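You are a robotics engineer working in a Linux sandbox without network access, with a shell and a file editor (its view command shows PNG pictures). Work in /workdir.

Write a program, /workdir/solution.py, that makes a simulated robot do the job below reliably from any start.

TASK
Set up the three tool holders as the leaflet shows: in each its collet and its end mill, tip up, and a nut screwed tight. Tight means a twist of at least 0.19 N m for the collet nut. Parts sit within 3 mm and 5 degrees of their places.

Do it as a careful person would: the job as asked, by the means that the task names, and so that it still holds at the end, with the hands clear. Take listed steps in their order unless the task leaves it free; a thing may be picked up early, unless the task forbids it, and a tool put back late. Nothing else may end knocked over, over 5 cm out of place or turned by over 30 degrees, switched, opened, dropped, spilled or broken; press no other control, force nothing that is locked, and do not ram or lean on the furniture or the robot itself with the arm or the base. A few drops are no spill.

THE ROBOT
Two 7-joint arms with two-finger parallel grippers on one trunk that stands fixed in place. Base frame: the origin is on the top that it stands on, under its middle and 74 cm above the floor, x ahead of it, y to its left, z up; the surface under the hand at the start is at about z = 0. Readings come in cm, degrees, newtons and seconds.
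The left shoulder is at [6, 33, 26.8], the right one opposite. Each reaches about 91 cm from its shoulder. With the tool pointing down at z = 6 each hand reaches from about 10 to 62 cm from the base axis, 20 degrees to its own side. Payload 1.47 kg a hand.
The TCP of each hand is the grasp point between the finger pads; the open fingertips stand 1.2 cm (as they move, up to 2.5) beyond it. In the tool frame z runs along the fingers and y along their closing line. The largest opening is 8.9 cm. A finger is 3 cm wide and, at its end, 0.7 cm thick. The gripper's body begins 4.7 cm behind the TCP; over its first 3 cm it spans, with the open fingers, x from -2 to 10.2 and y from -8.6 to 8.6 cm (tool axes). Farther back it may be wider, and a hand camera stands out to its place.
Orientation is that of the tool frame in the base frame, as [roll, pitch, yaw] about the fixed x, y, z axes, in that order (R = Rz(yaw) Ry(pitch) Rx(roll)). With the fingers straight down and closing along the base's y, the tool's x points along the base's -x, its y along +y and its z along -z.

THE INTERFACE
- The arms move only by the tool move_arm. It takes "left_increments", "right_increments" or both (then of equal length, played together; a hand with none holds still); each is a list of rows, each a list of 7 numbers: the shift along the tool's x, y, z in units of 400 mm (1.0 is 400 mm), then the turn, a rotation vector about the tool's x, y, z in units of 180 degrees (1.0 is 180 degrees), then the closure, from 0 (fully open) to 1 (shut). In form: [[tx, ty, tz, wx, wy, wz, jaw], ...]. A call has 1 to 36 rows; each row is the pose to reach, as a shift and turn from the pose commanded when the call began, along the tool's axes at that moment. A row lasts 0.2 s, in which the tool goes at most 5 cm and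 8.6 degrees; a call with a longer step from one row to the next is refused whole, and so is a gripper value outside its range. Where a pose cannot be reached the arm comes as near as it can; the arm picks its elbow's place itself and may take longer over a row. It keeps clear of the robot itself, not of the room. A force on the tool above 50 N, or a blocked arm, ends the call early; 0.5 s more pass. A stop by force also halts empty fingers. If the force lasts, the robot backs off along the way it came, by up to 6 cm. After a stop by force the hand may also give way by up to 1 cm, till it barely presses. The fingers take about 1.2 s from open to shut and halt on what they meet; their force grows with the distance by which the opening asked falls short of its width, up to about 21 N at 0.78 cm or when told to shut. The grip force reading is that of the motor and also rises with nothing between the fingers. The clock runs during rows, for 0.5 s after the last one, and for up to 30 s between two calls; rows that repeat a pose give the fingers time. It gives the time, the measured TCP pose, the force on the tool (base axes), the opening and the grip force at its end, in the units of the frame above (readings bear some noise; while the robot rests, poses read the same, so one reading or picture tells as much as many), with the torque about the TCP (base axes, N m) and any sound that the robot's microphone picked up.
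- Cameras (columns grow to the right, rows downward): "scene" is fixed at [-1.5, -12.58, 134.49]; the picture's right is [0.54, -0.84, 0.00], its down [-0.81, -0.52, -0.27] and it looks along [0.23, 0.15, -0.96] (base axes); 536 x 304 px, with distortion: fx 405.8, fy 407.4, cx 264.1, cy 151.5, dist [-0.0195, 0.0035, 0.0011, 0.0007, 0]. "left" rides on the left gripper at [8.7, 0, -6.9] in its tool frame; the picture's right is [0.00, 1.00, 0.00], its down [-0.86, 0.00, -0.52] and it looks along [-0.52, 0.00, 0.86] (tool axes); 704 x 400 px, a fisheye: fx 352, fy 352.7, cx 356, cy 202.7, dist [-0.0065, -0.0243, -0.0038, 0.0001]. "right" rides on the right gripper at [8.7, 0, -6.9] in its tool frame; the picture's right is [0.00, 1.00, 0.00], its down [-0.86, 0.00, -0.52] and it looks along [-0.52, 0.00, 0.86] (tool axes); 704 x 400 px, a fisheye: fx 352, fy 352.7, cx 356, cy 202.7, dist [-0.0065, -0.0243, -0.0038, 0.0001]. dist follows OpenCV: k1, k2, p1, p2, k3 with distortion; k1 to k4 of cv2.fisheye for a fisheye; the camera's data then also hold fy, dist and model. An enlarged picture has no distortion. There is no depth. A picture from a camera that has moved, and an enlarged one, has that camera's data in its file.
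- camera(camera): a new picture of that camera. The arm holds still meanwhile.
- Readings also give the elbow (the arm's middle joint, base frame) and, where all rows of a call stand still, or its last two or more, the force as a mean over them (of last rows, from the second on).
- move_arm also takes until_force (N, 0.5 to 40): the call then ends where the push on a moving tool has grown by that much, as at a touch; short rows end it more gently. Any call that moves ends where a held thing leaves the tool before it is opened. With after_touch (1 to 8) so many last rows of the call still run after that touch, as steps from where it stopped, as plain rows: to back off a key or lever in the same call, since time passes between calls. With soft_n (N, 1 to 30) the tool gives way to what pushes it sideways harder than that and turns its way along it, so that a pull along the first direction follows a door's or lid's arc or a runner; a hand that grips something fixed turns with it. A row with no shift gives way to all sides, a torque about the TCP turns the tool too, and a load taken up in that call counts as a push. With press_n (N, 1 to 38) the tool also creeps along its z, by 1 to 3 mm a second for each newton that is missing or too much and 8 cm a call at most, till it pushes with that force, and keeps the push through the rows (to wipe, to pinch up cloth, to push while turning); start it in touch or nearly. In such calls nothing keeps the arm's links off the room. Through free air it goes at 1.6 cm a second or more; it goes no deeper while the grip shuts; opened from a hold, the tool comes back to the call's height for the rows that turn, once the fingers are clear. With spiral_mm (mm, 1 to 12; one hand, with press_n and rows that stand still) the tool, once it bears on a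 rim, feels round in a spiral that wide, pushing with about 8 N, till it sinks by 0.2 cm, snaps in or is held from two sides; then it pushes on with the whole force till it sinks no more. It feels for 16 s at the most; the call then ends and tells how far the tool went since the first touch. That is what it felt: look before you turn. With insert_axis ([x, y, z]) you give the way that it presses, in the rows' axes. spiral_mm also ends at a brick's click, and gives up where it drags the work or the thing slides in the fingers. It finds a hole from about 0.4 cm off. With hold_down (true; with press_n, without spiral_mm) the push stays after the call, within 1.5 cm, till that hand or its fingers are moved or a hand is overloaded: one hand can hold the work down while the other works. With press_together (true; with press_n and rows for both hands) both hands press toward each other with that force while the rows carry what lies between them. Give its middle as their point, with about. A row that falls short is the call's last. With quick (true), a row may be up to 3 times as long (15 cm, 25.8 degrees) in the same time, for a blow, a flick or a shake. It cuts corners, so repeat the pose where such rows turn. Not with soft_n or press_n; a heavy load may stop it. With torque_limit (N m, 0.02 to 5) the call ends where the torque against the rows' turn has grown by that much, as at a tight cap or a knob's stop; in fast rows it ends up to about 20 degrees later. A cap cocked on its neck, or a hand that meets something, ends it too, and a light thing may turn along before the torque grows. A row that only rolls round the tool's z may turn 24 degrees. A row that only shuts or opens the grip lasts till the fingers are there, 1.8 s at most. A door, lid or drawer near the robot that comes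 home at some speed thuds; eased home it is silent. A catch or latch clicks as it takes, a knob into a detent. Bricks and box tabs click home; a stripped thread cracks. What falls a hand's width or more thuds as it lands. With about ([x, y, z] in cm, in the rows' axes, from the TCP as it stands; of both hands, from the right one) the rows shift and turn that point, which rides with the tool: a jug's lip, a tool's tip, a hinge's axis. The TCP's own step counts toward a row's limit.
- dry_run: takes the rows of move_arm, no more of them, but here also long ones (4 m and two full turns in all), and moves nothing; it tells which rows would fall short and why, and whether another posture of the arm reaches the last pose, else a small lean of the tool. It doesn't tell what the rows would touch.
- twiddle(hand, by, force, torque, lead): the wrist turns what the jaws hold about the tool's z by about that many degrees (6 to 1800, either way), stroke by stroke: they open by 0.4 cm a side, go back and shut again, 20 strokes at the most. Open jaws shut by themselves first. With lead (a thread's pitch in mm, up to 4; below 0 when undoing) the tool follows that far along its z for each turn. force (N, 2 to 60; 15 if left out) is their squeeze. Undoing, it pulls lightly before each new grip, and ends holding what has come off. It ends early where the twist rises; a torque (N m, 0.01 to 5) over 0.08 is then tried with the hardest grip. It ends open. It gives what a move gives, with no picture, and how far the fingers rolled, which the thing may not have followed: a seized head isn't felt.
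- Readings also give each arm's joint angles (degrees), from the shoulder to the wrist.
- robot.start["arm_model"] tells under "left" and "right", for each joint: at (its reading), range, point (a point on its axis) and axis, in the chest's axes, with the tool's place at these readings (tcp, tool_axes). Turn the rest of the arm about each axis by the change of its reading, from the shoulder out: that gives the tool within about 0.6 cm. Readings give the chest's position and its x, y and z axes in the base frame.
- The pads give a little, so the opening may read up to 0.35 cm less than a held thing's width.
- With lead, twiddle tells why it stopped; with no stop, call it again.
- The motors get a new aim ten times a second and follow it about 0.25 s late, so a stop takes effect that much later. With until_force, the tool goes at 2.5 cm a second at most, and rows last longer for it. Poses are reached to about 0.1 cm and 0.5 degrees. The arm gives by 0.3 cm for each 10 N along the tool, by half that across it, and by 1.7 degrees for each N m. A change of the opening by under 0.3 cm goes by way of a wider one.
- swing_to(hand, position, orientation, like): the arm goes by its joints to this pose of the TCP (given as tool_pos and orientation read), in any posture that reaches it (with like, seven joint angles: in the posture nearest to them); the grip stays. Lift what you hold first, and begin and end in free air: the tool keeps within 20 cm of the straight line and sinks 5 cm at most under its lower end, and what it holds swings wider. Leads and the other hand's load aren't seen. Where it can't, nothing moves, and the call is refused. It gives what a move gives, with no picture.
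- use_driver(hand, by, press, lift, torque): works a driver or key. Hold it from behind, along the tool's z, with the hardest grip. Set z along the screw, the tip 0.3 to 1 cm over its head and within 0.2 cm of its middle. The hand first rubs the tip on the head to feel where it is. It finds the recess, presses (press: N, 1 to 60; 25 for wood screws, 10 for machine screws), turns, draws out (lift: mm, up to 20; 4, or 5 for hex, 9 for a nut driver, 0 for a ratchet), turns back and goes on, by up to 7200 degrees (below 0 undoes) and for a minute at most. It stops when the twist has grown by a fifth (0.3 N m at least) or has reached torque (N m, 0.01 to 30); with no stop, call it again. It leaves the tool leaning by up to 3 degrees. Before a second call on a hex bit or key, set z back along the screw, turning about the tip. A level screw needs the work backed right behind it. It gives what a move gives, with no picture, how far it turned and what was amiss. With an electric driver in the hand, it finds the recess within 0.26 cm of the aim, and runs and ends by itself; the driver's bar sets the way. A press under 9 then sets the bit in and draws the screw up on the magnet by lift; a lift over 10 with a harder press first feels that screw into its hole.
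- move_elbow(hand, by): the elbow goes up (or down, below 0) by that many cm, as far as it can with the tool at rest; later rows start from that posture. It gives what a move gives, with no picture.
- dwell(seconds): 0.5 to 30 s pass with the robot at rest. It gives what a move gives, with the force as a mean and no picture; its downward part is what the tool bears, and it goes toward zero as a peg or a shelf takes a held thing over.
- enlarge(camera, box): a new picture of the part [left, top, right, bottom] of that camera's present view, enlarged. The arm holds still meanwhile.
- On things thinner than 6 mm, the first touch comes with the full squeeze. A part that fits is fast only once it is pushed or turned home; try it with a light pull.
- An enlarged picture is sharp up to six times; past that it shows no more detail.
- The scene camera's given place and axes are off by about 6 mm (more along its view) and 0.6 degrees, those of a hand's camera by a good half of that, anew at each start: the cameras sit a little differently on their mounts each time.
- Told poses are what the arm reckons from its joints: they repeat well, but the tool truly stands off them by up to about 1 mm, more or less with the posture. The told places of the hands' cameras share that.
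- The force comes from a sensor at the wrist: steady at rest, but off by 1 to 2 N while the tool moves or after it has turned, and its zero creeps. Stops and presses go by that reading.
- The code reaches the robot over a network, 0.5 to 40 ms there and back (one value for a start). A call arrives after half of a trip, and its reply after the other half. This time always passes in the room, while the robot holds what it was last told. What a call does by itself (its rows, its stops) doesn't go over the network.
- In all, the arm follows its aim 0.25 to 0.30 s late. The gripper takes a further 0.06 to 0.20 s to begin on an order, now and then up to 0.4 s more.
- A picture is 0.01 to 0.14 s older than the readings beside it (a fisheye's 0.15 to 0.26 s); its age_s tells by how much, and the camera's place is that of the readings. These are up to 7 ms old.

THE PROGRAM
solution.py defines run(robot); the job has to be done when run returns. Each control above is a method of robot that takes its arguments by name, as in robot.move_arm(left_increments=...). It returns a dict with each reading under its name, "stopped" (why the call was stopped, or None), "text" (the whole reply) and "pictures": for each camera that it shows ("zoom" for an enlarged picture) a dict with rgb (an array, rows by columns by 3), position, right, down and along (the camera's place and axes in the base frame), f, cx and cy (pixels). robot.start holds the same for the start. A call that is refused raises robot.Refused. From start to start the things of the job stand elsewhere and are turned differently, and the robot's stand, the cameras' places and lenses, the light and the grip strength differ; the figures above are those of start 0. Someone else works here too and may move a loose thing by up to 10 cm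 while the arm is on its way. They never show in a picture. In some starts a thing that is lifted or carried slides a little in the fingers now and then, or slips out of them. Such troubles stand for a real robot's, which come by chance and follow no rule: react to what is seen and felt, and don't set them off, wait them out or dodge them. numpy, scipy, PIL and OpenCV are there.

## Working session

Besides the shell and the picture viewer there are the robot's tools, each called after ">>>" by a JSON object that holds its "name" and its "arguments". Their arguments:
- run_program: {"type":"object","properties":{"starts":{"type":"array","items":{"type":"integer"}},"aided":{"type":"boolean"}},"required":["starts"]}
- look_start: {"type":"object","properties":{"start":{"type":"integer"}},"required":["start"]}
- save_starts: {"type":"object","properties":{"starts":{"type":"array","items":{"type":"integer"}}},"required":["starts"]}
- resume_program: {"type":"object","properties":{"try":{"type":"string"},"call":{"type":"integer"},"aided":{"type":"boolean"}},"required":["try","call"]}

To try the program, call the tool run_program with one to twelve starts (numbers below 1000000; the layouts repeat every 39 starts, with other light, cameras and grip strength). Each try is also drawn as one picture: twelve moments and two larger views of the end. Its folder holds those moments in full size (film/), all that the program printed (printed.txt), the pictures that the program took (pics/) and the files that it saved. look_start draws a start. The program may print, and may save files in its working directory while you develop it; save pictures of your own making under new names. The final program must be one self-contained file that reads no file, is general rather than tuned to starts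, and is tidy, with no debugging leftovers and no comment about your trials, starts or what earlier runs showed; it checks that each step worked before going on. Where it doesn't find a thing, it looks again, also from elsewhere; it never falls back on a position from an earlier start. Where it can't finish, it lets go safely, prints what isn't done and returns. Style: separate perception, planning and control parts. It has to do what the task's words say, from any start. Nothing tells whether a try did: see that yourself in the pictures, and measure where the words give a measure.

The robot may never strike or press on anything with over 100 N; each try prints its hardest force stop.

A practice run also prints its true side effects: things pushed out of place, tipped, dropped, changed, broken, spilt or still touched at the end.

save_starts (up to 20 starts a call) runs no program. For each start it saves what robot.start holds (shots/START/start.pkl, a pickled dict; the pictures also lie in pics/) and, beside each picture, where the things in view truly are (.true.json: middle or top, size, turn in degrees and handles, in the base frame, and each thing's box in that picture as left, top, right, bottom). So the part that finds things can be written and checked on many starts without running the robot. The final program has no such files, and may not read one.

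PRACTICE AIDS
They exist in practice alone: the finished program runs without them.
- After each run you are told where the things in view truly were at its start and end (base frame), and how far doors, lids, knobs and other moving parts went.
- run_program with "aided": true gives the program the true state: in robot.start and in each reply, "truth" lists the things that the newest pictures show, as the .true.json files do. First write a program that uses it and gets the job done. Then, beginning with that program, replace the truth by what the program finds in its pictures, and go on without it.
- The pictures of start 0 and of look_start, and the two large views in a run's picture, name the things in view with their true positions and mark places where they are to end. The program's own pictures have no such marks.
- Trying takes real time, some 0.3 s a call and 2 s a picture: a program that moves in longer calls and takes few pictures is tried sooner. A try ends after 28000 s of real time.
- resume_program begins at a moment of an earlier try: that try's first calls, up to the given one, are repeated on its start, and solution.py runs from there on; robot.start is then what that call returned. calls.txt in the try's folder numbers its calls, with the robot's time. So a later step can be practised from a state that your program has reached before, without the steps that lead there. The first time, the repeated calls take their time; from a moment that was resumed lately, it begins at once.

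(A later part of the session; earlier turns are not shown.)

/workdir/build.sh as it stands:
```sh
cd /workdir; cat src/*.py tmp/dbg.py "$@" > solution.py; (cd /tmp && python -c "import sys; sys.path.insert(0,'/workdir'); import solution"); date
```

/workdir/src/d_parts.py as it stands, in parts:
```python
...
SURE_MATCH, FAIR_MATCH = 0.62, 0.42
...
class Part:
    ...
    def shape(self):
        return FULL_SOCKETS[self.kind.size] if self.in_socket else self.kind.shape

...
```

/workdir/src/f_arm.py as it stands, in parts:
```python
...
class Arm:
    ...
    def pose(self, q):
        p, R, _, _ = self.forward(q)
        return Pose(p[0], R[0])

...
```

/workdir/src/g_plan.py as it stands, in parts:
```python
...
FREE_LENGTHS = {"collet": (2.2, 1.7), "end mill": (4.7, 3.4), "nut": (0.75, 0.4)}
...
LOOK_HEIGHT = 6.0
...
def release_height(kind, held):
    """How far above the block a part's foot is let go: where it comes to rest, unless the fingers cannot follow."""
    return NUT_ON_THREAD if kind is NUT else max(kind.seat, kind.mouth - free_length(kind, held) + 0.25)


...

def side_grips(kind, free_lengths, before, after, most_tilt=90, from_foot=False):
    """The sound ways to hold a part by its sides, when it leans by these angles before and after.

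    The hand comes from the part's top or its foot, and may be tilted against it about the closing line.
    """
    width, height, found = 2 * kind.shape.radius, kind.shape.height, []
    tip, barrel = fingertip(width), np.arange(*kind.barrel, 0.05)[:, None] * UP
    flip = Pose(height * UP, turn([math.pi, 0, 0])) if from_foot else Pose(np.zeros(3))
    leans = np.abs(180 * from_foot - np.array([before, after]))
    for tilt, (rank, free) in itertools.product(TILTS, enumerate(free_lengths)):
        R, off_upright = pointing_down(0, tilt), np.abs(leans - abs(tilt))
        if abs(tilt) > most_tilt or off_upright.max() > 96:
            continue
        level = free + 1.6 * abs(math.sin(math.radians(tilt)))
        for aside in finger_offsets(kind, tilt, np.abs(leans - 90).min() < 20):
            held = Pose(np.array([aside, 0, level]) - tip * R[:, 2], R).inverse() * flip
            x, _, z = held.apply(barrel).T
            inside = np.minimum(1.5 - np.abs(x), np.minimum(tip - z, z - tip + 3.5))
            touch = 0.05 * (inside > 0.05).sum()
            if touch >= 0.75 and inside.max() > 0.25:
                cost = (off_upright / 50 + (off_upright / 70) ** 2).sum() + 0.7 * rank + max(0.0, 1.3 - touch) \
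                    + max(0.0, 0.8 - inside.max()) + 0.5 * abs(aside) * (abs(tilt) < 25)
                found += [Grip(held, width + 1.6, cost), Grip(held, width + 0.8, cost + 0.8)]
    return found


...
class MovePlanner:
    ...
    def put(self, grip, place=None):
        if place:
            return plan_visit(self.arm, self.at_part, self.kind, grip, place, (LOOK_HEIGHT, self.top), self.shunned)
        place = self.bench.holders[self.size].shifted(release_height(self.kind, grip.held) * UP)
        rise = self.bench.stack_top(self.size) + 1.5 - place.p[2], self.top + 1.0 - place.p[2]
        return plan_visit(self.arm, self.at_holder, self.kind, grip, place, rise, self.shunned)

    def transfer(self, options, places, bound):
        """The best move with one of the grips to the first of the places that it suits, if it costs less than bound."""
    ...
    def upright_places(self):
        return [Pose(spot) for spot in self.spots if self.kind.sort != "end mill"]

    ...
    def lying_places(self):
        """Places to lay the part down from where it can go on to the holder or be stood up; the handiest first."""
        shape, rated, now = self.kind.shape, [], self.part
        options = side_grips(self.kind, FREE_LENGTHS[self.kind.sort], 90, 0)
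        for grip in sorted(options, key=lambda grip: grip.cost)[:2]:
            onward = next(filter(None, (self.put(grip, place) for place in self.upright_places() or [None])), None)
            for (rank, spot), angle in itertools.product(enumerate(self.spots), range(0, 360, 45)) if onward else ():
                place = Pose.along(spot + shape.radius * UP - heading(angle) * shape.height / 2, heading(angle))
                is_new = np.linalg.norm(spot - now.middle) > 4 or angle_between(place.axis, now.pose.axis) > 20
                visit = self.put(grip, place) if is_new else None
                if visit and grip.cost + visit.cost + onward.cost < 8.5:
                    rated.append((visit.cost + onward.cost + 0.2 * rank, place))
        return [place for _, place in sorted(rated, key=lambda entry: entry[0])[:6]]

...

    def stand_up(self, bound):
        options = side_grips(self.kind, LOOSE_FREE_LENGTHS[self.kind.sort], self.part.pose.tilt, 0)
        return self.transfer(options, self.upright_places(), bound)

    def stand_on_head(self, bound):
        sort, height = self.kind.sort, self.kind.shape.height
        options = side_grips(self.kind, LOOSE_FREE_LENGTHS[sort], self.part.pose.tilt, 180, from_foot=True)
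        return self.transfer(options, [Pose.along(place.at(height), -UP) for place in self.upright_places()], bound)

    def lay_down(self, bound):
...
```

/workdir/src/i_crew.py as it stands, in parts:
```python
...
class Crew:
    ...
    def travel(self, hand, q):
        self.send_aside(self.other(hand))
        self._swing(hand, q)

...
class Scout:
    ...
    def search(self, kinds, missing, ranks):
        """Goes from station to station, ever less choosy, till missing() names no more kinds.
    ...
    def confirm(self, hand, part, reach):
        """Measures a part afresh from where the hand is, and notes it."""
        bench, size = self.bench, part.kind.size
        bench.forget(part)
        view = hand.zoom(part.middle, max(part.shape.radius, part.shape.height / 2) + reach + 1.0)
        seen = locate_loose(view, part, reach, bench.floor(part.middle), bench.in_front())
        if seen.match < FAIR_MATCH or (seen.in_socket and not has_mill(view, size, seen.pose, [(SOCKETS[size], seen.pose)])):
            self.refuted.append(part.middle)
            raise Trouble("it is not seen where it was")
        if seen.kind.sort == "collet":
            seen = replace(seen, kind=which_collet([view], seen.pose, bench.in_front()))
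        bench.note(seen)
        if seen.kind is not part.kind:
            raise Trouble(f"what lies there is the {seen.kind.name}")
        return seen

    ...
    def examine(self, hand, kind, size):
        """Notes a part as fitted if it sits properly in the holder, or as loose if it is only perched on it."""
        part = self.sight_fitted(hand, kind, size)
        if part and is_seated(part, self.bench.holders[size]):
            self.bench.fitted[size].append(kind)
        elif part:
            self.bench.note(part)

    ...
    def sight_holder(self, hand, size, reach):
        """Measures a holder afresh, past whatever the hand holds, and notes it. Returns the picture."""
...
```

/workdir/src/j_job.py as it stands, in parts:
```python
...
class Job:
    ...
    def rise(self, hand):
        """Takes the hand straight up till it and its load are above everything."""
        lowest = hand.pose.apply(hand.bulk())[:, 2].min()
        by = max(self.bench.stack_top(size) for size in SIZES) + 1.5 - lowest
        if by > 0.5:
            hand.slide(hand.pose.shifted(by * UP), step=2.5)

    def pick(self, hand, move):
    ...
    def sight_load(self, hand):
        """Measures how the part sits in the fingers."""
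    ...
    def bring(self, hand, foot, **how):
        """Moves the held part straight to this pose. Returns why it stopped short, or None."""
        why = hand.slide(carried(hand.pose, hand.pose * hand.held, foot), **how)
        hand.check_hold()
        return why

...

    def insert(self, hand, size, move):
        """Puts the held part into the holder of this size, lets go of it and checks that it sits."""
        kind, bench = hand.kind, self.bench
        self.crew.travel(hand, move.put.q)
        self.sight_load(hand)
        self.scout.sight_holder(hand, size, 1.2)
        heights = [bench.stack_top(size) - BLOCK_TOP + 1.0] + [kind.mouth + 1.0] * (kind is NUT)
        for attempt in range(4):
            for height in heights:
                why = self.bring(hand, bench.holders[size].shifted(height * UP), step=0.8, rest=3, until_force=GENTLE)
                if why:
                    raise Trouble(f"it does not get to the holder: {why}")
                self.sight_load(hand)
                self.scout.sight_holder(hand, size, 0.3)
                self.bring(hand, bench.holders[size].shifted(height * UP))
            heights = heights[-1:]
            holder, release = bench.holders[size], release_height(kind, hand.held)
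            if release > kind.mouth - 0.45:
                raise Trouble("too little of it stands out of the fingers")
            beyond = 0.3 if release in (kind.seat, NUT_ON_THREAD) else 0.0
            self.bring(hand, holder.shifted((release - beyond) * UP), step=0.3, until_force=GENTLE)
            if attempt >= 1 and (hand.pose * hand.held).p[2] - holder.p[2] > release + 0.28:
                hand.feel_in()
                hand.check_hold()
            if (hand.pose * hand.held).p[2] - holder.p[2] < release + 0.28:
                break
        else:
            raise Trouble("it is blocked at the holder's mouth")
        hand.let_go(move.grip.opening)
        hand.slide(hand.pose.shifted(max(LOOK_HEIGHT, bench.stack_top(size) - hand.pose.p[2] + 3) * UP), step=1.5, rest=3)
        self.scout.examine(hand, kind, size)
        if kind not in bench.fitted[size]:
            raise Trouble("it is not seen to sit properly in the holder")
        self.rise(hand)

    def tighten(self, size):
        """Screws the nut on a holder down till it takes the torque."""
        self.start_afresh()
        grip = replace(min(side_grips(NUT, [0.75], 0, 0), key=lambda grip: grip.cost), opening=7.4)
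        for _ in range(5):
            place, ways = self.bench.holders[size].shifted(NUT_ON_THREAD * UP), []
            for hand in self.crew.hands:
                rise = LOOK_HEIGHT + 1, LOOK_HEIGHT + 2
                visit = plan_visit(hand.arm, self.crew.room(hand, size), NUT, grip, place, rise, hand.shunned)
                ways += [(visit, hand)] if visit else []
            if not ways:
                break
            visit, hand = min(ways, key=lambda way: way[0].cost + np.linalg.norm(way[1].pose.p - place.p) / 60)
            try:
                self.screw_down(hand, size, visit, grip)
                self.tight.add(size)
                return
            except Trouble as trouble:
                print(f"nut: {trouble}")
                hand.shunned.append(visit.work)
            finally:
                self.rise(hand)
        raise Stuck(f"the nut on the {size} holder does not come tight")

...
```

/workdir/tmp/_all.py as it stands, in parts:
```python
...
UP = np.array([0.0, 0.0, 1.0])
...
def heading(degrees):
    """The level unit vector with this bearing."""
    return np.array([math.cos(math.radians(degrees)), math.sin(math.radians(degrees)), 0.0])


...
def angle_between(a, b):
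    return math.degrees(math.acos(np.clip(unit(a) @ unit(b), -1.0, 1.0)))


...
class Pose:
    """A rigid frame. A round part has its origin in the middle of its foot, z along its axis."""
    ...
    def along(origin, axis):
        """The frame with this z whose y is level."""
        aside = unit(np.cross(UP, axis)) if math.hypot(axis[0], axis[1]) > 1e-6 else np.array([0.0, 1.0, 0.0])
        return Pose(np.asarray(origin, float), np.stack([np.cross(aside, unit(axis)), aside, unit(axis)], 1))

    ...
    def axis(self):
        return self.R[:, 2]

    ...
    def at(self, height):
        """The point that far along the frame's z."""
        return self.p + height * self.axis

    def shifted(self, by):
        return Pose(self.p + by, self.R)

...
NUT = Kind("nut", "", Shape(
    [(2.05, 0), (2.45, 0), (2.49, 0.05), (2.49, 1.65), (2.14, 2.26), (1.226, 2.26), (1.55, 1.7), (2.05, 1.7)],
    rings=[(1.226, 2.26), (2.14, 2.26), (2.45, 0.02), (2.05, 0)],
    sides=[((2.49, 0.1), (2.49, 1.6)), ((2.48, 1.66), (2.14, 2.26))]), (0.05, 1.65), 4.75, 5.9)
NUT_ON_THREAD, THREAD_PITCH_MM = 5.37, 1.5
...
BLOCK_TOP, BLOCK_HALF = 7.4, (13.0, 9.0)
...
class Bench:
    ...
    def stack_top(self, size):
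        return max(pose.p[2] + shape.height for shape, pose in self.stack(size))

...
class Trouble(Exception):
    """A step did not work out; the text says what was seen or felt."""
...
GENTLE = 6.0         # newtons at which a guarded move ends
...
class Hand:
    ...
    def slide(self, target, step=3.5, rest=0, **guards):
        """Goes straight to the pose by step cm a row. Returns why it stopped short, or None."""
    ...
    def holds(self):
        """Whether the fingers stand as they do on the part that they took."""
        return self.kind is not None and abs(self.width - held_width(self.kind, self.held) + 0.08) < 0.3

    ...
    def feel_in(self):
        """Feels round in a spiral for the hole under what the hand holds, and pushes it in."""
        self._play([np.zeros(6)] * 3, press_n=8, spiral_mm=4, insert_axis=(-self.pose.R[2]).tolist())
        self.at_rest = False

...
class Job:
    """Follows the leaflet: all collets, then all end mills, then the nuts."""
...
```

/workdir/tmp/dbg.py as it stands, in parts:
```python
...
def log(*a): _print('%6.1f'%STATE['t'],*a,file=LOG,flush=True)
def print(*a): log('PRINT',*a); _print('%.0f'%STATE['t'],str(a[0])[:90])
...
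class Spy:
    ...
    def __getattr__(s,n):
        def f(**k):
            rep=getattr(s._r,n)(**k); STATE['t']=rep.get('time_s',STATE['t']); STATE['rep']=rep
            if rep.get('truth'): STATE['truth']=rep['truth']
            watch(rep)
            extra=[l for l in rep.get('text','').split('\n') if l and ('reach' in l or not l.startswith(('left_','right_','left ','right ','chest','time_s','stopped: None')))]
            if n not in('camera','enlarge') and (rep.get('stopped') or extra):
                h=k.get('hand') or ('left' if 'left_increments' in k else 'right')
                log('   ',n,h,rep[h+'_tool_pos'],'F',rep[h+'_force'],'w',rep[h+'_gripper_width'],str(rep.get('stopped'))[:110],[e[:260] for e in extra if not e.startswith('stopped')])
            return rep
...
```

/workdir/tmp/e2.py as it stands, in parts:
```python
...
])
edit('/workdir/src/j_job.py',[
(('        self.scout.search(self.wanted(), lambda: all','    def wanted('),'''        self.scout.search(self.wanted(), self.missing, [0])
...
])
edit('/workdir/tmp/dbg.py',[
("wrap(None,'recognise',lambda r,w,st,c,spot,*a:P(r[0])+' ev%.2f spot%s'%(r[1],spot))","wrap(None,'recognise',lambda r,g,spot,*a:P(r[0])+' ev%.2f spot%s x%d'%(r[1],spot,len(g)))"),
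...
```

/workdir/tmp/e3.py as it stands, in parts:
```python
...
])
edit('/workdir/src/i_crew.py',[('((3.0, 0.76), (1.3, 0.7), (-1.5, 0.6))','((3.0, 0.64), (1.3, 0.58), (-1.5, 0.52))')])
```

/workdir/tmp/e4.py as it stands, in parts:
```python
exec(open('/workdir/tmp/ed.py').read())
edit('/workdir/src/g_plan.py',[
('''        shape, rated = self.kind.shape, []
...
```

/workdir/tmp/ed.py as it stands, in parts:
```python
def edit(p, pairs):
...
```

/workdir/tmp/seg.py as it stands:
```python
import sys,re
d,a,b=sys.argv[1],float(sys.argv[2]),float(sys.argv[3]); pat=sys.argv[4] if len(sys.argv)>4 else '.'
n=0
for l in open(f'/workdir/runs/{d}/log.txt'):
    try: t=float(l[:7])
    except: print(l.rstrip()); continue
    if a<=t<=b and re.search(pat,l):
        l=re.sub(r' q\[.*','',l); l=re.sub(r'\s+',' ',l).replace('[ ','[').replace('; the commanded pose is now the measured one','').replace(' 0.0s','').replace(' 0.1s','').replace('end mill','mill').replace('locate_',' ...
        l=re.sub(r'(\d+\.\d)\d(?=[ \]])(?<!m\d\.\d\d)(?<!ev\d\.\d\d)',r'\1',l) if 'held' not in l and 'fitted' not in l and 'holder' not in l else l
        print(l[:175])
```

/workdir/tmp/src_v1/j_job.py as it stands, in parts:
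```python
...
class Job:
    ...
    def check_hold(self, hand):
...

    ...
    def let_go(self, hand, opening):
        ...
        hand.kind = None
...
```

```bash
cd /workdir && python tmp/seg.py 022_start14 700 910 '^(?!.*review)' | head -60
```

```text
 704.7 loose v112 0.2s nut [19.1 22.4 1.1] t0.0 m0.87 | true collet nut d=[-0.0 0.0 0.0] t0 
 706.8 loose v114 0.2s nut [19.1 22.4 1.1] t0.0 m0.86 | true collet nut d=[-0.0 0.0 0.0] t0 
 716.4 insert left w4.9 
 718.7 TRUTH collet nut now [18.5 11.4 1.1] t 180 before [array([31.3, 1.4, 13.4]), array([25.5, -9.7, 13.9]), array([25.5, -9.7, 13.4])] 
 718.7 swing_to left [14.99, -3.31, 25.57] F [-0.1, 0.1, -0.1] w 0.0 stopped (left hand): the held thing left the tool ['heard: thud'] 
 718.7 PRINT nut: it has slipped out of the fingers 
 718.7 put_back left w0.0 
 718.7 let_go foot [14.9 -3.1 22.5 ] F[-0.1 0.1 -0.1] 
 721.6 inspect nut 
 729.4 holder v116 [14.97 -3.12 7.4 ] moved [0.01 0.01 -0.01] m0.89 
 729.4 fitted v116 4.2s nut none | true large collet d=[0.07 -0.12 1. ] t0 
 739.9 recognise v118 0.5s nut [18.3 11.4 1.1] t180.0 m0.67 | true collet nut d=[-0.1 0.0 0.0] t180 ev1.17 spot[17.5 11.7 2. ] x1 
 739.9 plan v118 25.2s right nut [18.3 11.4 1.1] t180.0 m0.67 | true collet nut d=[-0.1 0.0 0.0] t180 ->[48.5 -15.1 2.4] t90 gt-150 fr-3.2 o6.6 c2.7+1.1+2.2 
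 779.9 loose v119 0.2s nut [18.4 11.1 0.9] t179.9 m0.83 | true collet nut d=[-0.0 -0.2 -0.1] t180 
 781.9 loose v121 0.2s nut [18.4 11.1 0.9] t179.9 m0.79 | true collet nut d=[-0.0 -0.3 -0.1] t180 
 791.4 set_down right w4.9 
 796.4 held v122 0.6s [0.04 0.01 0.89] ax[0.54 -0.01 0.84] m0.68 change [0.04 0.01 -0.15] | true collet nut d=[-0.04 -0.15 0.03] t88 
 805.4 held v123 [0.03 0.01 0.89] ax[0.54 -0.01 0.84] m0.71 change [-0.01 -0. 0. ] | true collet nut d=[-0.04 -0.23 -0.01] t91 
 809.6 move_arm right [48.57, -15.8, 2.9] F [-0.4, -0.1, 0.2] w 4.9 stopped in row 13 (right hand): the force on the tool changed by as much as was asked; the commanded pose n
 809.6 let_go foot [48.5 -15.0 2.4] F[-0.4 -0.1 0.2] 
 810.7 TRUTH collet nut now [48.7 -13.8 2.5] t 90 before [array([25.5, -9.7, 13.9]), array([25.5, -9.7, 13.4]), array([18.5, 11.4, 1.1])] 
 813.1 plan v123 0.8s right nut [48.5 -13.9 2.4] t90.0 m0.42 | true collet nut d=[-0.1 -0.1 -0.0] t90 gt-45 fr0.4 o6.6 c3.9+1.3+1.3 
 824.7 loose v124 0.2s nut [48.6 -13.9 2.4] t90.0 m0.86 | true collet nut d=[-0.0 -0.1 -0.0] t90 
 826.8 loose v126 0.3s nut [48.6 -13.9 2.4] t90.0 m0.86 | true collet nut d=[-0.0 -0.1 -0.0] t90 
 836.2 insert right w4.9 
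 841.2 held v127 [-1.76 0. 2.99] ax[0.72 0. -0.7 ] m0.91 change [-0.07 0. 0.25] | true collet nut d=[0.04 -0.1 0. ] t4 
 841.2 holder v128 [14.98 -3.11 7.35] moved [0.01 0.02 -0.05] m0.49 
 843.5 held v129 [-1.79 0. 2.96] ax[0.73 0. -0.68] m0.93 change [-0.02 0. -0.02] | true collet nut d=[0.1 -0.11 -0.01] t3 
 843.5 holder v130 [15.01 -3.11 7.35] moved [0.03 -0. 0. ] m0.83 
 848.4 held v131 [-1.8 0. 2.94] ax[0.74 0. -0.67] m0.96 change [-0.02 -0. -0.02] | true collet nut d=[0.08 -0.1 0.08] t2 
 848.4 holder v132 [14.89 -3.1 6.97] moved [-0.12 0.01 -0.39] m0.84 
 851.4 move_arm right [15.88, -2.84, 16.1] F [0.1, -0.7, 0.2] w 4.9 stopped in row 7 (right hand): the force on the tool changed by as much as was asked; the commanded pose no
 852.3 move_arm right [15.85, -2.81, 16.2] F [-0.8, -0.3, 3.3] w 4.9 stopped in row 2 (right hand): the force on the tool changed by as much as was asked; the commanded pose n
 852.3 PRINT nut: it does not get to the holder: stopped in row 2 (right hand): the force on the tool changed by as much as was asked; the commanded pose now lies on the row's
 852.3 put_back right w4.9 
 853.7 set_down right w4.9 
 864.5 PRINT nut: the right hand does not get there: it found no way there; nothing moved 
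 864.5 set_down right w4.9 
 870.7 held v133 [-1.94 0. 2.98] ax[0.74 0. -0.68] m0.91 change [-0.14 -0. 0.04] | true collet nut d=[0.02 -0.19 0.05] t0 
 879.1 held v134 [-1.95 0. 2.98] ax[0.74 0. -0.68] m0.89 change [-0. -0. 0.] | true collet nut d=[-0. -0.22 0.01] t0 
 883.3 move_arm right [49.02, -14.71, 3.4] F [-0.4, -0.4, 0.2] w 4.9 stopped in row 13 (right hand): the force on the tool changed by as much as was asked; the commanded pose 
 883.3 let_go foot [48.5 -13.9 0.0] F[-0.4 -0.4 0.2] 
 884.5 TRUTH collet nut now [48.6 -13.9 1.1] t 0 before [array([25.5, -9.7, 13.4]), array([18.5, 11.4, 1.1]), array([48.7, -13.8, 2.5])] 
 886.7 let_go foot [48.5 -13.9 19.6] F[-0.3 -0.3 -0.3] 
 888.5 plan v135 1.7s right nut [48.5 -13.9 1.1] t0.1 m0.42 | true collet nut d=[-0.0 -0.0 0.0] t0 gt0 fr0.8 o6.6 c0.5+1.1+1.2 
 895.6 loose v136 0.2s nut [48.5 -14.0 1.1] t0.0 m0.94 | true collet nut d=[-0.0 -0.1 0.0] t0 
 899.1 loose v138 0.2s nut [48.5 -14. 1.1] t0.0 m0.80 | true collet nut d=[-0.0 -0.1 0.0] t0 
 908.7 insert right w4.9 
```

```bash
cd /workdir && cat > tmp/t31.py <<'EOF'
import re,glob,sys,numpy as np
for kind in ('nut','collet','mill'):
  out=[]
  for f in sorted(glob.glob(f'/workdir/runs/{sys.argv[1]}_*/log.txt')):
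    cur=None;ins=False;hz=None;held=None;stops=[]
    for l in open(f):
        m=re.search(r' fit (.*) (\w+)$',l)
        if m: cur=m[1]
        if ' insert ' in l: ins=True;stops=[]
        m=re.search(r'holder v\d+ \[(.*?)\]',l)
        if m: hz=float(m[1].split()[2])
        if ins and 'stopped in row' in l and 'move_arm' in l: stops.append(re.search(r'row (\d+)',l)[1])
        m=re.search(r'let_go foot \[(.*?)\] F\[(.*?)\]',l)
        if m and ins:
            ins=False
            if kind in cur: out.append('%.2f/%s'%(float(m[1].split()[2])-hz,','.join(stops)))
        if 'put_back' in l: ins=False
  print(kind,' '.join(sorted(out)))
EOF
python tmp/t31.py 022; grep -h "stopped in row 7" runs/022_start20/log.txt | head -2 | cut -c1-600
```

```text
nut 5.30/7 5.36/7 5.36/7 5.37/7 5.37/7 5.37/7 5.37/7 5.38/7 5.38/7 5.39/7 5.39/7 5.39/7 5.40/7 5.40/7 5.40/7 5.40/7 5.40/7 5.40/7 5.40/7 5.41/7 5.41/7 5.41/7 5.43/7 5.51/7
collet 3.76/ 3.89/ 3.89/ 3.89/ 3.91/ 3.93/ 3.93/ 3.94/ 3.94/ 3.94/8 3.95/ 3.95/ 3.95/ 3.96/ 3.97/ 3.98/ 3.98/ 3.98/ 3.99/ 3.99/ 4.00/ 4.00/ 4.00/ 4.00/ 4.01/ 4.02/ 4.02/ 4.03/8 4.42/
mill 2.60/ 2.60/ 2.60/ 2.60/ 2.60/ 2.60/ 2.60/ 2.60/ 2.60/ 2.60/ 2.60/ 2.60/ 2.80/19 2.80/19 2.84/18 2.84/18 2.85/19 2.89/19 2.89/19 2.90/19 2.92/18 2.92/19 2.92/19 2.93/19 2.94/18 2.97/18 3.02/18
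 437.0     move_arm left [28.65, 12.47, 16.08] F [0.2, 0.1, 0.2] w 4.91 stopped in row 7 (left hand): the force on the tool changed by as much as was asked; the commanded pose now li []
 659.1     move_arm left [38.84, 5.31, 16.08] F [0.3, -0.2, -2.2] w 4.91 stopped in row 7 (left hand): the force on the tool changed by as much as was asked; the commanded pose now li ['stops so far: 1, the hardest at 50 N']
```

```bash
cd /workdir && for s in 13 16 17 19; do echo "== $s"; python tmp/seg.py 022_start$s 100 400 'TRUTH|PRINT|plan.*(collet|medium mill)|recog.*x2|left the tool' | cut -c1-165| head -18; done
```

```text
== 13
 103.8 recognise v029 4.9s medium collet [48.8 16.9 1.4] t90.0 m0.57 | true medium collet d=[0.0 -0.0 -0.0] t90 ev1.05 spot[49. 16.7 2. ] x2 
 126.7 plan v037 0.8s left small collet [24.8 29.1 2.0] t0.0 m0.76 | true small collet d=[0.0 -0.0 -0.0] t0 gt10 fr2.2 o4.6 c0.8+1.6+0.6 
 161.8 plan v045 7.0s left medium collet [48.8 16.9 1.4] t90.0 m0.57 | true medium collet d=[0.0 -0.0 -0.0] t90 ->[42.5 32.4 1.5 ] t90 gt-90 fr-0.1 o4.6 c0.0+0.9+0.8
 187.7 TRUTH medium collet now [43.6 31.5 1.5] t 90 before [array([48.8, 17. , 1.5])] 
 187.7 PRINT medium collet: it has slipped out of the fingers 
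 220.2 recognise v057 8.8s medium collet [43.6 31.4 1.5 ] t90.0 m0.54 | true medium collet d=[0.0 -0.0 -0. ] t90 ev0.95 spot[43.7 31.2 2. ] x2 
 220.2 plan v057 9.9s left medium collet [43.6 31.4 1.5 ] t90.0 m0.54 | true medium collet d=[0.0 -0.0 -0. ] t90 ->[44. 32.5 0. ] t0 gt-60 fr1.0 o4.6 c3.6+1.9+1.7 
 275.2 TRUTH medium collet now [43.9 32.6 2.1] t 0 before [array([48.8, 17. , 1.5]), array([43.6, 31.5, 1.5])] 
 277.0 plan v062 0.3s left medium collet [43.9 32.5 2.1 ] t0.2 m0.42 | true medium collet d=[0.0 -0.0 -0. ] t0 gt0 fr2.2 o4.6 c0.1+0.7+0.7 
 288.4 TRUTH medium collet now [37.6 28. 2.1] t 0 before [array([48.8, 17. , 1.5]), array([43.6, 31.5, 1.5]), array([43.9, 32.6, 2.1])] 
 288.4 PRINT medium collet: it is not seen where it was 
 291.9 plan v069 0.2s left medium collet [37.6 27.9 2.0] t0.0 m0.77 | true medium collet d=[0.0 -0.0 -0.0] t0 gt0 fr2.2 o4.6 c0.1+1.0+0.9 
 326.7 plan v077 0.4s left large collet [37.6 20.6 2.8] t0.0 m0.86 | true large collet d=[0.0 -0.0 -0.0] t0 gt0 fr2.2 o4.6 c0.1+0.9+0.7 
  File "solution.py", line 2287, in run
    try: _run(Spy(robot))
         ~~~~^^^^^^^^^^^^
  File "solution.py", line 2196, in run
    job.run()
== 16
 120.7 plan v038 0.9s left small collet [27.3 41.8 2.0] t0.0 m0.71 | true small collet d=[-0.1 0.0 -0.0] t0 gt0 fr2.2 o4.6 c0.1+1.4+0.9 
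 164.5 plan v048 0.4s left medium collet [46.3 35.5 2.0] t0.0 m0.74 | true medium collet d=[-0.0 0.1 -0.0] t0 gt0 fr2.2 o4.6 c0.1+0.8+0.6 
 181.1 TRUTH medium collet now [48.6 38.9 1.5] t 90 before [array([46.4, 35.4, 2.1])] 
 181.1 move_arm left [46.52, 35.43, 18.24] F [0.2, -0.1, 1.1] w 0.0 stopped in row 7 (left hand): the held thing left the tool [] 
 181.1 PRINT medium collet: it has slipped out of the fingers 
 209.3 recognise v060 9.8s medium collet [48.6 38.8 1.5 ] t90.0 m0.53 | true medium collet d=[0.0 -0.0 0. ] t90 ev0.97 spot[48.7 39. 2. ] x2 
 209.3 plan v060 5.1s left medium collet [48.6 38.8 1.5 ] t90.0 m0.53 | true medium collet d=[0.0 -0.0 0. ] t90 ->[53. 33.0 1.5 ] t90 gt-90 fr-0.1 o4.6 c0.1+1.2+0.9 
 230.9 PRINT medium collet: it is not seen where it was 
 263.0 recognise v072 8.4s medium collet [48.6 38.8 1.5 ] t90.0 m0.45 | true medium collet d=[0.0 -0.0 0. ] t90 ev0.88 spot[48.7 39. 2. ] x2 
 263.0 plan v072 7.1s left medium collet [48.6 38.8 1.5 ] t90.0 m0.45 | true medium collet d=[0.0 -0.0 0. ] t90 ->[53. 33.0 1.5 ] t90 gt90 fr-0.1 o4.6 c0.1+1.5+1.1 
 315.0 TRUTH medium collet now [53.6 31.1 1.5] t 90 before [array([46.4, 35.4, 2.1]), array([48.6, 38.9, 1.5])] 
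 316.8 plan v077 13.8s right medium collet [53. 31.1 1.5] t89.9 m0.42 | true medium collet d=[-0.6 0. 0.0] t90 ->[50. -14. 0.] t0 gt-60 fr1.0 o4.6 c2.7+1.8+2.0 
 358.9 TRUTH medium collet now [53.7 32.3 2.1] t 0 before [array([46.4, 35.4, 2.1]), array([48.6, 38.9, 1.5]), array([53.6, 31.1, 1.5])] 
 358.9 move_arm right [53.66, 29.49, 16.74] F [-0.6, 0.0, 0.6] w 0.0 stopped in row 6 (right hand): the held thing left the tool [] 
 358.9 PRINT medium collet: it has slipped out of the fingers 
 362.3 plan v082 0.4s left medium collet [53.8 32.4 2.0] t0.0 m0.76 | true medium collet d=[0.1 0.1 -0.0] t0 gt0 fr2.2 o4.6 c0.4+1.1+0.8 
  File "solution.py", line 2287, in run
    try: _run(Spy(robot))
== 17
 101.2 recognise v026 7.9s nut [34.7 -9.3 9.2] t113.1 m0.35 | true small mill d=[7.8 12.1 4.6] t0 ev0.22 spot[36.7 -7.7 8.4 ] x2 
 119.6 recognise v030 8.2s large collet [40.7 5.8 8.7] t72.2 m0.23 | true large collet d=[-8.3 4.0 6.6] t0 ev0.24 spot[38.3 7. 8.4 ] x2 
 143.8 recognise v038 5.0s nut [34.4 10.8 9.7] t67.9 m0.21 | true medium collet d=[-4.3 -11.4 6.8] t5 ev0.16 spot[36.3 9.3 8.4 ] x2 
 169.4 plan v049 0.3s left small collet [46.6 19.8 2.0] t0.0 m0.72 | true small collet d=[-0.1 0.1 -0.0] t0 gt0 fr2.2 o4.6 c0.1+0.8+0.7 
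 206.1 plan v057 0.4s left medium collet [38.5 22.4 2.9] t5.0 m0.81 | true medium collet d=[-0.1 0.1 0.0] t5 gt0 fr2.2 o4.6 c0.2+0.9+0.6 
 235.1 plan v065 0.3s left large collet [49.0 1.9 2.0] t0.0 m0.70 | true large collet d=[-0.0 0.1 -0.0] t0 gt0 fr2.2 o4.6 c0.1+0.7+0.7 
 250.0 move_arm left [49.24, 1.72, 8.81] F [0.5, -1.0, 2.6] w 0.0 stopped in row 2 (left hand): the held thing left the tool [] 
 250.0 PRINT large collet: it has slipped out of the fingers 
 254.1 plan v070 0.3s left large collet [49.0 1.8 2.0] t0.0 m0.69 | true large collet d=[-0.0 0.0 -0.0] t0 gt0 fr2.2 o4.6 c0.1+0.8+0.7 
 270.8 move_arm left [49.14, 1.81, 7.71] F [0.1, -0.2, 1.2] w 0.0 stopped in row 1 (left hand): the held thing left the tool [] 
 270.8 PRINT large collet: it has slipped out of the fingers 
 275.2 plan v075 0.4s left large collet [49.0 1.6 2.0] t0.0 m0.72 | true large collet d=[-0.0 0.0 -0.0] t0 gt0 fr2.2 o4.6 c0.1+0.7+0.7 
 284.2 TRUTH large collet now [49.7 6.9 2.1] t 0 before [array([49.1, 1.8, 2.1])] 
 286.6 TRUTH large collet now [50.2 10.5 2.1] t 0 before [array([49.1, 1.8, 2.1]), array([49.7, 6.9, 2.1])] 
 287.9 PRINT large collet: the fingers stand at 0.0 cm 
 292.4 plan v080 0.5s left large collet [50.1 10.6 2.0] t0.0 m0.76 | true large collet d=[-0.1 0.1 -0.0] t0 gt0 fr2.2 o4.6 c0.1+0.9+0.9 
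 374.9 PRINT medium mill: it has slipped out of the fingers 
== 19
 121.5 plan v038 0.2s left small collet [26.0 19.6 2.8] t0.0 m0.80 | true small collet d=[-0.0 -0.1 -0.0] t0 gt0 fr2.2 o4.6 c0.1+1.3+0.6 
 133.6 TRUTH small collet now [30.9 17.2 2.9] t 0 before [array([26.1, 19.8, 2.9])] 
 133.6 PRINT small collet: it is not seen where it was 
 137.0 plan v043 0.4s left small collet [30.8 17.1 2.8] t0.0 m0.83 | true small collet d=[-0.0 -0.0 -0.0] t0 gt0 fr2.2 o4.6 c0.1+1.2+0.8 
 169.3 plan v051 18.1s right medium collet [38.0 7.9 1.4] t90.0 m0.61 | true medium collet d=[-0.0 -0.1 -0.0] t90 ->[15.5 10. 4.1] t180 gt120 fr-1.7 o4.6 c2.8+1.2+2.
 228.5 TRUTH medium collet now [15.4 10.2 2.1] t 180 before [array([38.1, 8.1, 1.5])] 
 230.3 plan v056 5.5s left medium collet [15.3 10.1 2.0] t179.5 m0.42 | true medium collet d=[-0.0 -0.0 -0.0] t180 ->[14. 11.5 4.1] t180 gt-170 fr-1.4 o4.6 c0.4+1.0+
 267.5 TRUTH medium collet now [14.1 11.6 2.1] t 180 before [array([38.1, 8.1, 1.5]), array([15.4, 10.2, 2.1])] 
 269.3 plan v061 4.3s left medium collet [14.0 11.5 2.0] t179.9 m0.42 | true medium collet d=[-0.0 -0.0 -0.0] t180 ->[14. 11.5 4.1] t180 gt-170 fr-1.4 o4.6 c0.4+1.0+
 287.1 TRUTH medium collet now [17.5 10.9 1.7] t 89 before [array([38.1, 8.1, 1.5]), array([15.4, 10.2, 2.1]), array([14.1, 11.6, 2.1])] 
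 288.2 swing_to left [14.32, 11.02, 19.05] F [-0.3, 0.0, -0.2] w 0.0 stopped (left hand): the held thing left the tool [] 
 288.2 PRINT medium collet: it has slipped out of the fingers 
 322.2 recognise v073 9.0s medium collet [17.4 10.7 1.4] t90.0 m0.50 | true medium collet d=[-0.0 -0.1 -0.0] t90 ev0.97 spot[17.5 10.7 2. ] x2 
 322.2 plan v073 16.1s right medium collet [17.4 10.7 1.4] t90.0 m0.50 | true medium collet d=[-0.0 -0.1 -0.0] t90 ->[14. 11.5 0. ] t0 gt-60 fr1.0 o4.6 c2.8+1.6+1.8 
  File "solution.py", line 2287, in run
    try: _run(Spy(robot))
         ~~~~^^^^^^^^^^^^
  File "solution.py", line 2196, in run
```

```bash
cd /workdir && cat > tmp/e5.py <<'EOF'
exec(open('/workdir/tmp/ed.py').read())
edit('/workdir/src/g_plan.py',[
('before, after, most_tilt=90, from_foot=False):','before, after, from_foot=False):'),
('if abs(tilt) > most_tilt or off_upright.max() > 96:','if off_upright.max() > 96:'),
(('''        shape, rated, now = self''','    def stand_up('),'''        shape, now, ways, rated = self.kind.shape, self.part, [], []
        options = sorted(side_grips(self.kind, FREE_LENGTHS[self.kind.sort], 90, 0), key=lambda grip: -grip.cost)
        for grip in {round(grip.held.axis[0], 2): grip for grip in options}.values():
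            onward = next(filter(None, (self.put(grip, place) for place in [None] + self.upright_places())), None)
            ways += [(grip.cost + onward.cost, grip)] if onward else []
        for (rank, spot), angle in itertools.product(enumerate(self.spots), range(0, 360, 45)):
            place = Pose.along(spot + shape.radius * UP - heading(angle) * shape.height / 2, heading(angle))
            if np.linalg.norm(spot - now.middle) > 4 or angle_between(place.axis, now.pose.axis) > 20:
                for cost, grip in sorted(ways, key=lambda way: way[0])[:4]:
                    visit = self.put(grip, place)
                    if visit and cost + visit.cost < 9.0:
                        rated.append((cost + visit.cost + 0.2 * rank, place))
                        break
        return [place for _, place in sorted(rated, key=lambda entry: entry[0])[:12]]

    def straight(self, bound):
        options = side_grips(self.kind, FREE_LENGTHS[self.kind.sort], self.part.pose.tilt, 0)
        return self.transfer(options, [None], bound)

'''),
('''        return self.transfer(options, [Pose.along(place.at(height), -UP) for place in self.upright_places()], bound)
''','''        places = [place for place in self.upright_places() if np.linalg.norm(place.p - self.part.middle) > 8]
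        return self.transfer(options, [Pose.along(place.at(height), -UP) for place in places], bound)
'''),
])
edit('/workdir/src/i_crew.py',[
('''        if seen.match < FAIR_MATCH or (seen.in_socket''','''        needed = FAIR_MATCH * (0.75 if 45 < part.pose.tilt < 135 else 1.0)   # a lying part mirrors the bench
        if seen.match < needed or (seen.in_socket'''),
])
edit('/workdir/src/j_job.py',[
('''            hand.slide(hand.pose.shifted(by * UP), step=2.5)
''','''            hand.slide(hand.pose.shifted(by * UP), step=2.5, **{"until_force": 2 * GENTLE} if hand.holds() else {})
'''),
(('    def insert(','    def tighten('),'''    def insert(self, hand, size, move):
        """Puts the held part into the holder of this size, lets go of it and checks that it sits."""
        kind, bench = hand.kind, self.bench
        self.crew.travel(hand, move.put.q)
        self.sight_load(hand)
        self.scout.sight_holder(hand, size, 1.2)
        above_all = bench.stack_top(size) - BLOCK_TOP + 1.0
        heights = [above_all, kind.mouth + 1.0] if kind is NUT else [above_all]
        for attempt in range(4):
            for height in heights[-1:] if attempt else heights:
                self.line_up(hand, size, height)
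            if self.push_in(hand, size, feel=attempt > 0):
                break
            if hand.slide(hand.pose.shifted(0.6 * UP), step=0.3, until_force=GENTLE):
                break   # it resists a light pull, so it has caught after all
        else:
            raise Trouble("it is blocked at the holder's mouth")
        hand.let_go(move.grip.opening)
        hand.slide(hand.pose.shifted(max(LOOK_HEIGHT, bench.stack_top(size) - hand.pose.p[2] + 3) * UP), step=1.5, rest=3)
        self.scout.examine(hand, kind, size)
        if kind not in bench.fitted[size]:
            raise Trouble("it is not seen to sit properly in the holder")
        self.rise(hand)

    def line_up(self, hand, size, height):
        """Brings the held part to this height over the holder, and centres it by sight."""
        why = self.bring(hand, self.bench.holders[size].shifted(height * UP), step=0.8, rest=3, until_force=GENTLE)
        if why:
            raise Trouble(f"it does not get to the holder: {why}")
        self.sight_load(hand)
        self.scout.sight_holder(hand, size, 0.3)
        self.bring(hand, self.bench.holders[size].shifted(height * UP))

    def push_in(self, hand, size, feel):
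        """Lowers the held part into the holder, if need be feeling for the way. Returns whether it got deep enough."""
        kind, holder = hand.kind, self.bench.holders[size]
        release = release_height(kind, hand.held)
        if release > kind.mouth - 0.45:
            raise Trouble("too little of it stands out of the fingers")

        def is_in():
            return (hand.pose * hand.held).p[2] - holder.p[2] < min(release + 0.45, kind.mouth - 0.15)

        beyond = 0.3 if release in (kind.seat, NUT_ON_THREAD) else 0.0
        self.bring(hand, holder.shifted((release - beyond) * UP), step=0.3, until_force=GENTLE)
        if feel and not is_in():
            hand.feel_in()
            hand.check_hold()
        return is_in()

'''),
])
edit('/workdir/tmp/dbg.py',[("if n not in('camera','enlarge') and (rep.get('stopped') or extra):","extra=[e for e in extra if not e.startswith('stops so far')]\n            if n not in('camera','enlarge') and (rep.get('stopped') or extra):")])
EOF
python tmp/e5.py; sh build.sh; cd tmp; time python t12.py 12 13 19 20 | cut -c1-400
```

```text
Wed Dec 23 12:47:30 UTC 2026
12 12s L medium c (49,24) t90 gt90 fr2.2 o1.6 c3.7+1.3+2.1 | L nut (19,28) t0 gt30 fr0.4 o1.6 c2.6+1.2+0.9
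13 27s L medium c (49,17) t90 gt75 fr2.2 o1.6 c3.5+1.4+2.0 | L nut (23,23) t14 gt30 fr0.4 o1.6 c2.2+1.5+1.0
19 33s L medium c (38,8) t90 ->90 gt90 fr-0.1 o1.6 c0.1+1.3+1.0 | L medium c (34,42) t90 ->0 gt45 fr1.0 o1.6 c2.8+1.6+0.9 | L medium c (34,42) t0 gt-0 fr2.2 o1.6 c0.1+0.9+0.7 | L nut (18,28) t0 gt30 fr0.4 o1.6 c2.6+1.3+0.9
20 17s L large co (35,42) t90 gt-75 fr2.2 o1.6 c3.5+1.0+2.1 | L nut (18,35) t0 gt30 fr0.4 o1.6 c2.6+1.4+0.8
real	1m30.559s
user	1m29.563s
sys	0m0.074s
```

```bash
cd /workdir && cat > tmp/only.py <<'EOF'


_fit=Job.fit
def fit(self,kind,size):
    if kind.sort!='collet': raise Trouble('test ends')
    _fit(self,kind,size)
Job.fit=fit
EOF
sh build.sh tmp/only.py
```

```text
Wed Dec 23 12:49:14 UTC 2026
```

>>> {"name": "run_program", "arguments": {"starts": [12,13,20,22], "aided": true}}

```text
start 12: the program ran to its end; ended at 299 s after 195 calls; force stops 0; side effects: none; picture: runs/023_start12/film.png
truly, at the start (base frame, cm): setting block middle [27.7, 1.9, 6.7], turned -17.0 degrees; small collet middle [47.3, 16.5, 2.1], turned -74.0 degrees; small end mill middle [26.9, -21.5, 4.6], turned -90.0 degrees; medium collet middle [49.2, 23.6, 1.5], turned 95.0 degrees; medium end mill middle [33.9, -24.5, 5.0], turned -90.0 degrees; large collet middle [31.4, 22.3, 2.9], turned 165.0 degrees; large end mill middle [40.9, -27.5, 5.4], turned -90.0 degrees; collet nut middle [18.7, 28.1, 1.1], turned 137.0 degrees; collet nut middle [42.1, 36.8, 1.1], turned -10.0 degrees; collet nut middle [40.7, 29.6, 2.1], turned -90.0 degrees; end mill board middle [33.5, -24.5, 1.7], turned -90.0 degrees; collet board middle [33.4, 25.3, 0.9], turned -90.0 degrees; leaflet middle [64.4, -3.3, 13.3], turned -95.0 degrees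; blue t-shirt middle [61.9, -39.3, 4.4], its own corners (two of the hem, then the upper outer ends) [[61.8, -27.0, 0.2], [62.6, -41.2, 0.1], [52.3, -29.1, 0.1], [67.6, -32.1, 0.1]], the middle of its top edge [58.5, -52.9, 0.5], 13% lying open
truly, at the end (base frame, cm): setting block middle [27.7, 1.9, 6.7], turned -17.0 degrees; small collet middle [18.5, 1.0, 12.4], turned -153.0 degrees; small end mill middle [26.9, -21.5, 4.6], turned -90.0 degrees; medium collet middle [29.4, 7.3, 12.4], turned -121.0 degrees; medium end mill middle [33.9, -24.5, 5.0], turned -90.0 degrees; large collet middle [34.7, -4.1, 12.4], turned 157.0 degrees; large end mill middle [40.9, -27.5, 5.4], turned -90.0 degrees; collet nut middle [18.7, 28.1, 1.1], turned 137.0 degrees; collet nut middle [42.1, 36.8, 1.1], turned -10.0 degrees; collet nut middle [40.7, 29.6, 2.1], turned -90.0 degrees; collet board middle [33.4, 25.3, 0.9], turned -90.0 degrees; end mill board middle [33.5, -24.5, 1.7], turned -90.0 degrees; grey t-shirt middle [61.4, 40.2, 5.4], its own corners (two of the hem, then the upper outer ends) [[58.5, 31.4, 0.2], [60.3, 36.2, 0.1], [67.5, 29.9, 1.7], [65.7, 33.0, 0.5]], the middle of its top edge [61.9, 43.2, 9.8], 10% lying open; blue t-shirt middle [61.9, -39.3, 4.4], its own corners (two of the hem, then the upper outer ends) [[61.8, -27.0, 0.2], [62.6, -41.2, 0.1], [52.3, -29.1, 0.1], [67.6, -32.1, 0.1]], the middle of its top edge [58.5, -52.9, 0.5], 13% lying open
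178 medium collet: the fingers stand at 0.0 cm
294 Giving up: test ends
299 Not done: the small holder lacks its end mill; the small holder lacks its nut; the medium

start 13: the program ran to its end; ended at 425 s after 255 calls; force stops 0; side effects: none; picture: runs/023_start13/film.png
truly, at the start (base frame, cm): setting block middle [32.4, -8.9, 6.7], turned -93.0 degrees; small collet middle [24.8, 29.2, 2.1], turned 78.0 degrees; small end mill middle [26.9, -31.5, 4.6], turned -90.0 degrees; medium collet middle [48.8, 17.0, 1.5], turned -91.0 degrees; medium end mill middle [33.9, -34.5, 5.0], turned -90.0 degrees; large collet middle [37.6, 20.7, 2.9], turned -31.0 degrees; large end mill middle [40.9, -37.5, 5.4], turned -90.0 degrees; collet nut middle [17.1, 8.7, 1.1], turned -136.0 degrees; collet nut middle [22.7, 23.0, 1.7], turned 96.0 degrees; collet nut middle [48.1, -5.0, 1.1], turned -123.0 degrees; end mill board middle [33.5, -34.5, 1.7], turned -90.0 degrees; leaflet middle [64.9, -5.3, 13.3], turned -89.0 degrees; blue t-shirt middle [61.9, -49.3, 4.4], its own corners (two of the hem, then the upper outer ends) [[61.8, -37.0, 0.2], [62.6, -51.2, 0.1], [52.3, -39.2, 0.1], [67.6, -42.2, 0.1]], the middle of its top edge [58.5, -63.0, 0.5], 13% lying open; collet board middle [33.7, 15.3, 0.9], turned -91.0 degrees
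truly, at the end (base frame, cm): setting block middle [32.4, -8.9, 6.7], turned -93.0 degrees; small collet middle [29.1, -0.2, 12.4], turned 1.0 degrees; small end mill middle [26.9, -31.5, 4.6], turned -90.0 degrees; medium collet middle [37.9, -9.1, 12.4], turned 120.0 degrees; medium end mill middle [33.9, -34.5, 5.0], turned -90.0 degrees; large collet middle [28.3, -17.2, 12.4], turned -76.0 degrees; large end mill middle [40.9, -37.5, 5.4], turned -90.0 degrees; collet nut middle [17.1, 8.7, 1.1], turned -136.0 degrees; collet nut middle [22.7, 23.0, 1.7], turned 96.0 degrees; collet nut middle [48.1, -5.0, 1.1], turned -123.0 degrees; end mill board middle [33.5, -34.5, 1.7], turned -90.0 degrees; collet board middle [33.7, 15.3, 0.9], turned -91.0 degrees; blue t-shirt middle [61.9, -49.3, 4.4], its own corners (two of the hem, then the upper outer ends) [[61.8, -37.0, 0.2], [62.6, -51.2, 0.1], [52.3, -39.2, 0.1], [67.6, -42.2, 0.1]], the middle of its top edge [58.5, -63.0, 0.5], 13% lying open; grey t-shirt middle [61.4, 30.2, 5.4], its own corners (two of the hem, then the upper outer ends) [[58.5, 21.4, 0.2], [60.3, 26.2, 0.1], [67.5, 19.9, 1.6], [65.7, 22.9, 0.5]], the middle of its top edge [61.9, 33.1, 9.8], 10% lying open
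196 medium collet: it has slipped out of the fingers
420 Giving up: test ends
425 Not done: the small holder lacks its end mill; the small holder lacks its nut; the medium

start 20: the program ran to its end; ended at 305 s after 194 calls; force stops 0; side effects: none; picture: runs/023_start20/film.png
truly, at the start (base frame, cm): setting block middle [33.2, 4.7, 6.7], turned -82.0 degrees; small collet middle [44.1, 41.3, 2.1], turned -5.0 degrees; small end mill middle [26.9, -16.5, 4.6], turned -90.0 degrees; medium collet middle [17.6, 0.5, 2.1], turned -135.0 degrees; medium end mill middle [33.9, -19.5, 5.0], turned -90.0 degrees; large collet middle [34.6, 42.5, 1.5], turned -180.0 degrees; large end mill middle [40.9, -22.5, 5.4], turned -90.0 degrees; collet nut middle [37.1, 27.5, 2.0], turned 163.0 degrees; collet nut middle [18.5, 34.7, 1.1], turned -94.0 degrees; collet nut middle [27.0, 42.6, 1.1], turned 118.0 degrees; leaflet middle [67.2, 1.9, 13.3], turned -90.0 degrees; collet board middle [33.5, 30.5, 0.9], turned -90.0 degrees; end mill board middle [33.5, -19.5, 1.7], turned -90.0 degrees; grey t-shirt middle [61.4, 45.2, 5.4], its own corners (two of the hem, then the upper outer ends) [[58.5, 36.4, 0.2], [60.3, 41.2, 0.1], [67.6, 34.9, 1.7], [65.7, 37.9, 0.5]], the middle of its top edge [61.9, 48.1, 9.8], 10% lying open
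truly, at the end (base frame, cm): setting block middle [33.2, 4.7, 6.7], turned -82.0 degrees; small collet middle [28.5, 12.6, 12.4], turned -130.0 degrees; small end mill middle [26.9, -16.5, 4.6], turned -90.0 degrees; medium collet middle [38.8, 5.4, 12.4], turned -112.0 degrees; medium end mill middle [33.9, -19.5, 5.0], turned -90.0 degrees; large collet middle [30.8, -4.2, 12.4], turned -104.0 degrees; large end mill middle [40.9, -22.5, 5.4], turned -90.0 degrees; collet nut middle [37.1, 27.5, 2.0], turned 163.0 degrees; collet nut middle [18.5, 34.7, 1.1], turned -94.0 degrees; collet nut middle [27.0, 42.6, 1.1], turned 118.0 degrees; collet board middle [33.5, 30.5, 0.9], turned -90.0 degrees; end mill board middle [33.5, -19.5, 1.7], turned -90.0 degrees; grey t-shirt middle [61.4, 45.2, 5.4], its own corners (two of the hem, then the upper outer ends) [[58.5, 36.4, 0.2], [60.3, 41.2, 0.1], [67.6, 34.9, 1.7], [65.7, 37.9, 0.5]], the middle of its top edge [61.9, 48.1, 9.8], 10% lying open; blue t-shirt middle [61.9, -34.3, 4.4], its own corners (two of the hem, then the upper outer ends) [[61.8, -22.0, 0.2], [62.6, -36.2, 0.1], [52.3, -24.2, 0.1], [67.6, -27.2, 0.1]], the middle of its top edge [58.5, -48.0, 0.5], 13% lying open
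200 medium collet: the fingers stand at 0.0 cm
295 Giving up: test ends
305 Not done: the small holder lacks its end mill; the small holder lacks its nut; the medium

start 22: the program ran to its end; ended at 2762 s after 1401 calls; force stops 0; side effects: none; picture: runs/023_start22/film.png
truly, at the start (base frame, cm): setting block middle [33.0, 4.1, 6.7], turned -78.0 degrees; small collet middle [12.0, 20.4, 2.1], turned 89.0 degrees; small end mill middle [21.9, -16.5, 4.6], turned -90.0 degrees; medium collet middle [43.4, 24.5, 2.1], turned -34.0 degrees; medium end mill middle [28.9, -19.5, 5.0], turned -90.0 degrees; large collet middle [34.7, 23.2, 2.9], turned -105.0 degrees; large end mill middle [35.9, -22.5, 5.4], turned -90.0 degrees; collet nut middle [16.7, 39.9, 1.6], turned -67.0 degrees; collet nut middle [30.7, 42.7, 1.1], turned 139.0 degrees; collet nut middle [15.9, 29.8, 1.6], turned -80.0 degrees; end mill board middle [28.5, -19.5, 1.7], turned -90.0 degrees; leaflet middle [60.9, 4.7, 13.3], turned -93.0 degrees; blue t-shirt middle [56.9, -34.3, 4.4], its own corners (two of the hem, then the upper outer ends) [[56.8, -22.0, 0.2], [57.6, -36.2, 0.1], [47.3, -24.1, 0.1], [62.6, -27.1, 0.1]], the middle of its top edge [53.5, -47.9, 0.5], 13% lying open; collet board middle [28.5, 30.5, 0.9], turned -90.0 degrees
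truly, at the end (base frame, cm): setting block middle [33.0, 4.1, 6.7], turned -78.0 degrees; small collet middle [4.0, 23.2, 2.1], turned 89.0 degrees; small end mill middle [21.9, -16.5, 4.6], turned -90.0 degrees; medium collet middle [38.4, 5.3, 12.4], turned -78.0 degrees; medium end mill middle [28.9, -19.5, 5.0], turned -90.0 degrees; large collet middle [31.1, -4.9, 12.4], turned 119.0 degrees; large end mill middle [35.9, -22.5, 5.4], turned -90.0 degrees; collet nut middle [16.7, 39.9, 1.6], turned -67.0 degrees; collet nut middle [30.7, 42.7, 1.1], turned 139.0 degrees; collet nut middle [15.9, 29.8, 1.6], turned -80.0 degrees; collet board middle [28.5, 30.5, 0.9], turned -90.0 degrees; grey t-shirt middle [56.4, 45.2, 5.4], its own corners (two of the hem, then the upper outer ends) [[53.5, 36.4, 0.2], [55.3, 41.2, 0.1], [62.5, 34.9, 1.7], [60.7, 38.0, 0.5]], the middle of its top edge [56.9, 48.2, 9.8], 10% lying open; end mill board middle [28.5, -19.5, 1.7], turned -90.0 degrees; blue t-shirt middle [56.9, -34.3, 4.4], its own corners (two of the hem, then the upper outer ends) [[56.8, -22.0, 0.2], [57.6, -36.2, 0.1], [47.3, -24.1, 0.1], [62.6, -27.1, 0.1]], the middle of its top edge [53.5, -47.9, 0.5], 13% lying open
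291 small collet: it is not seen where it was
2762 Giving up: the small collet is not found
2762 Not done: the small holder lacks its collet; the small holder lacks its end mill; the smal
```

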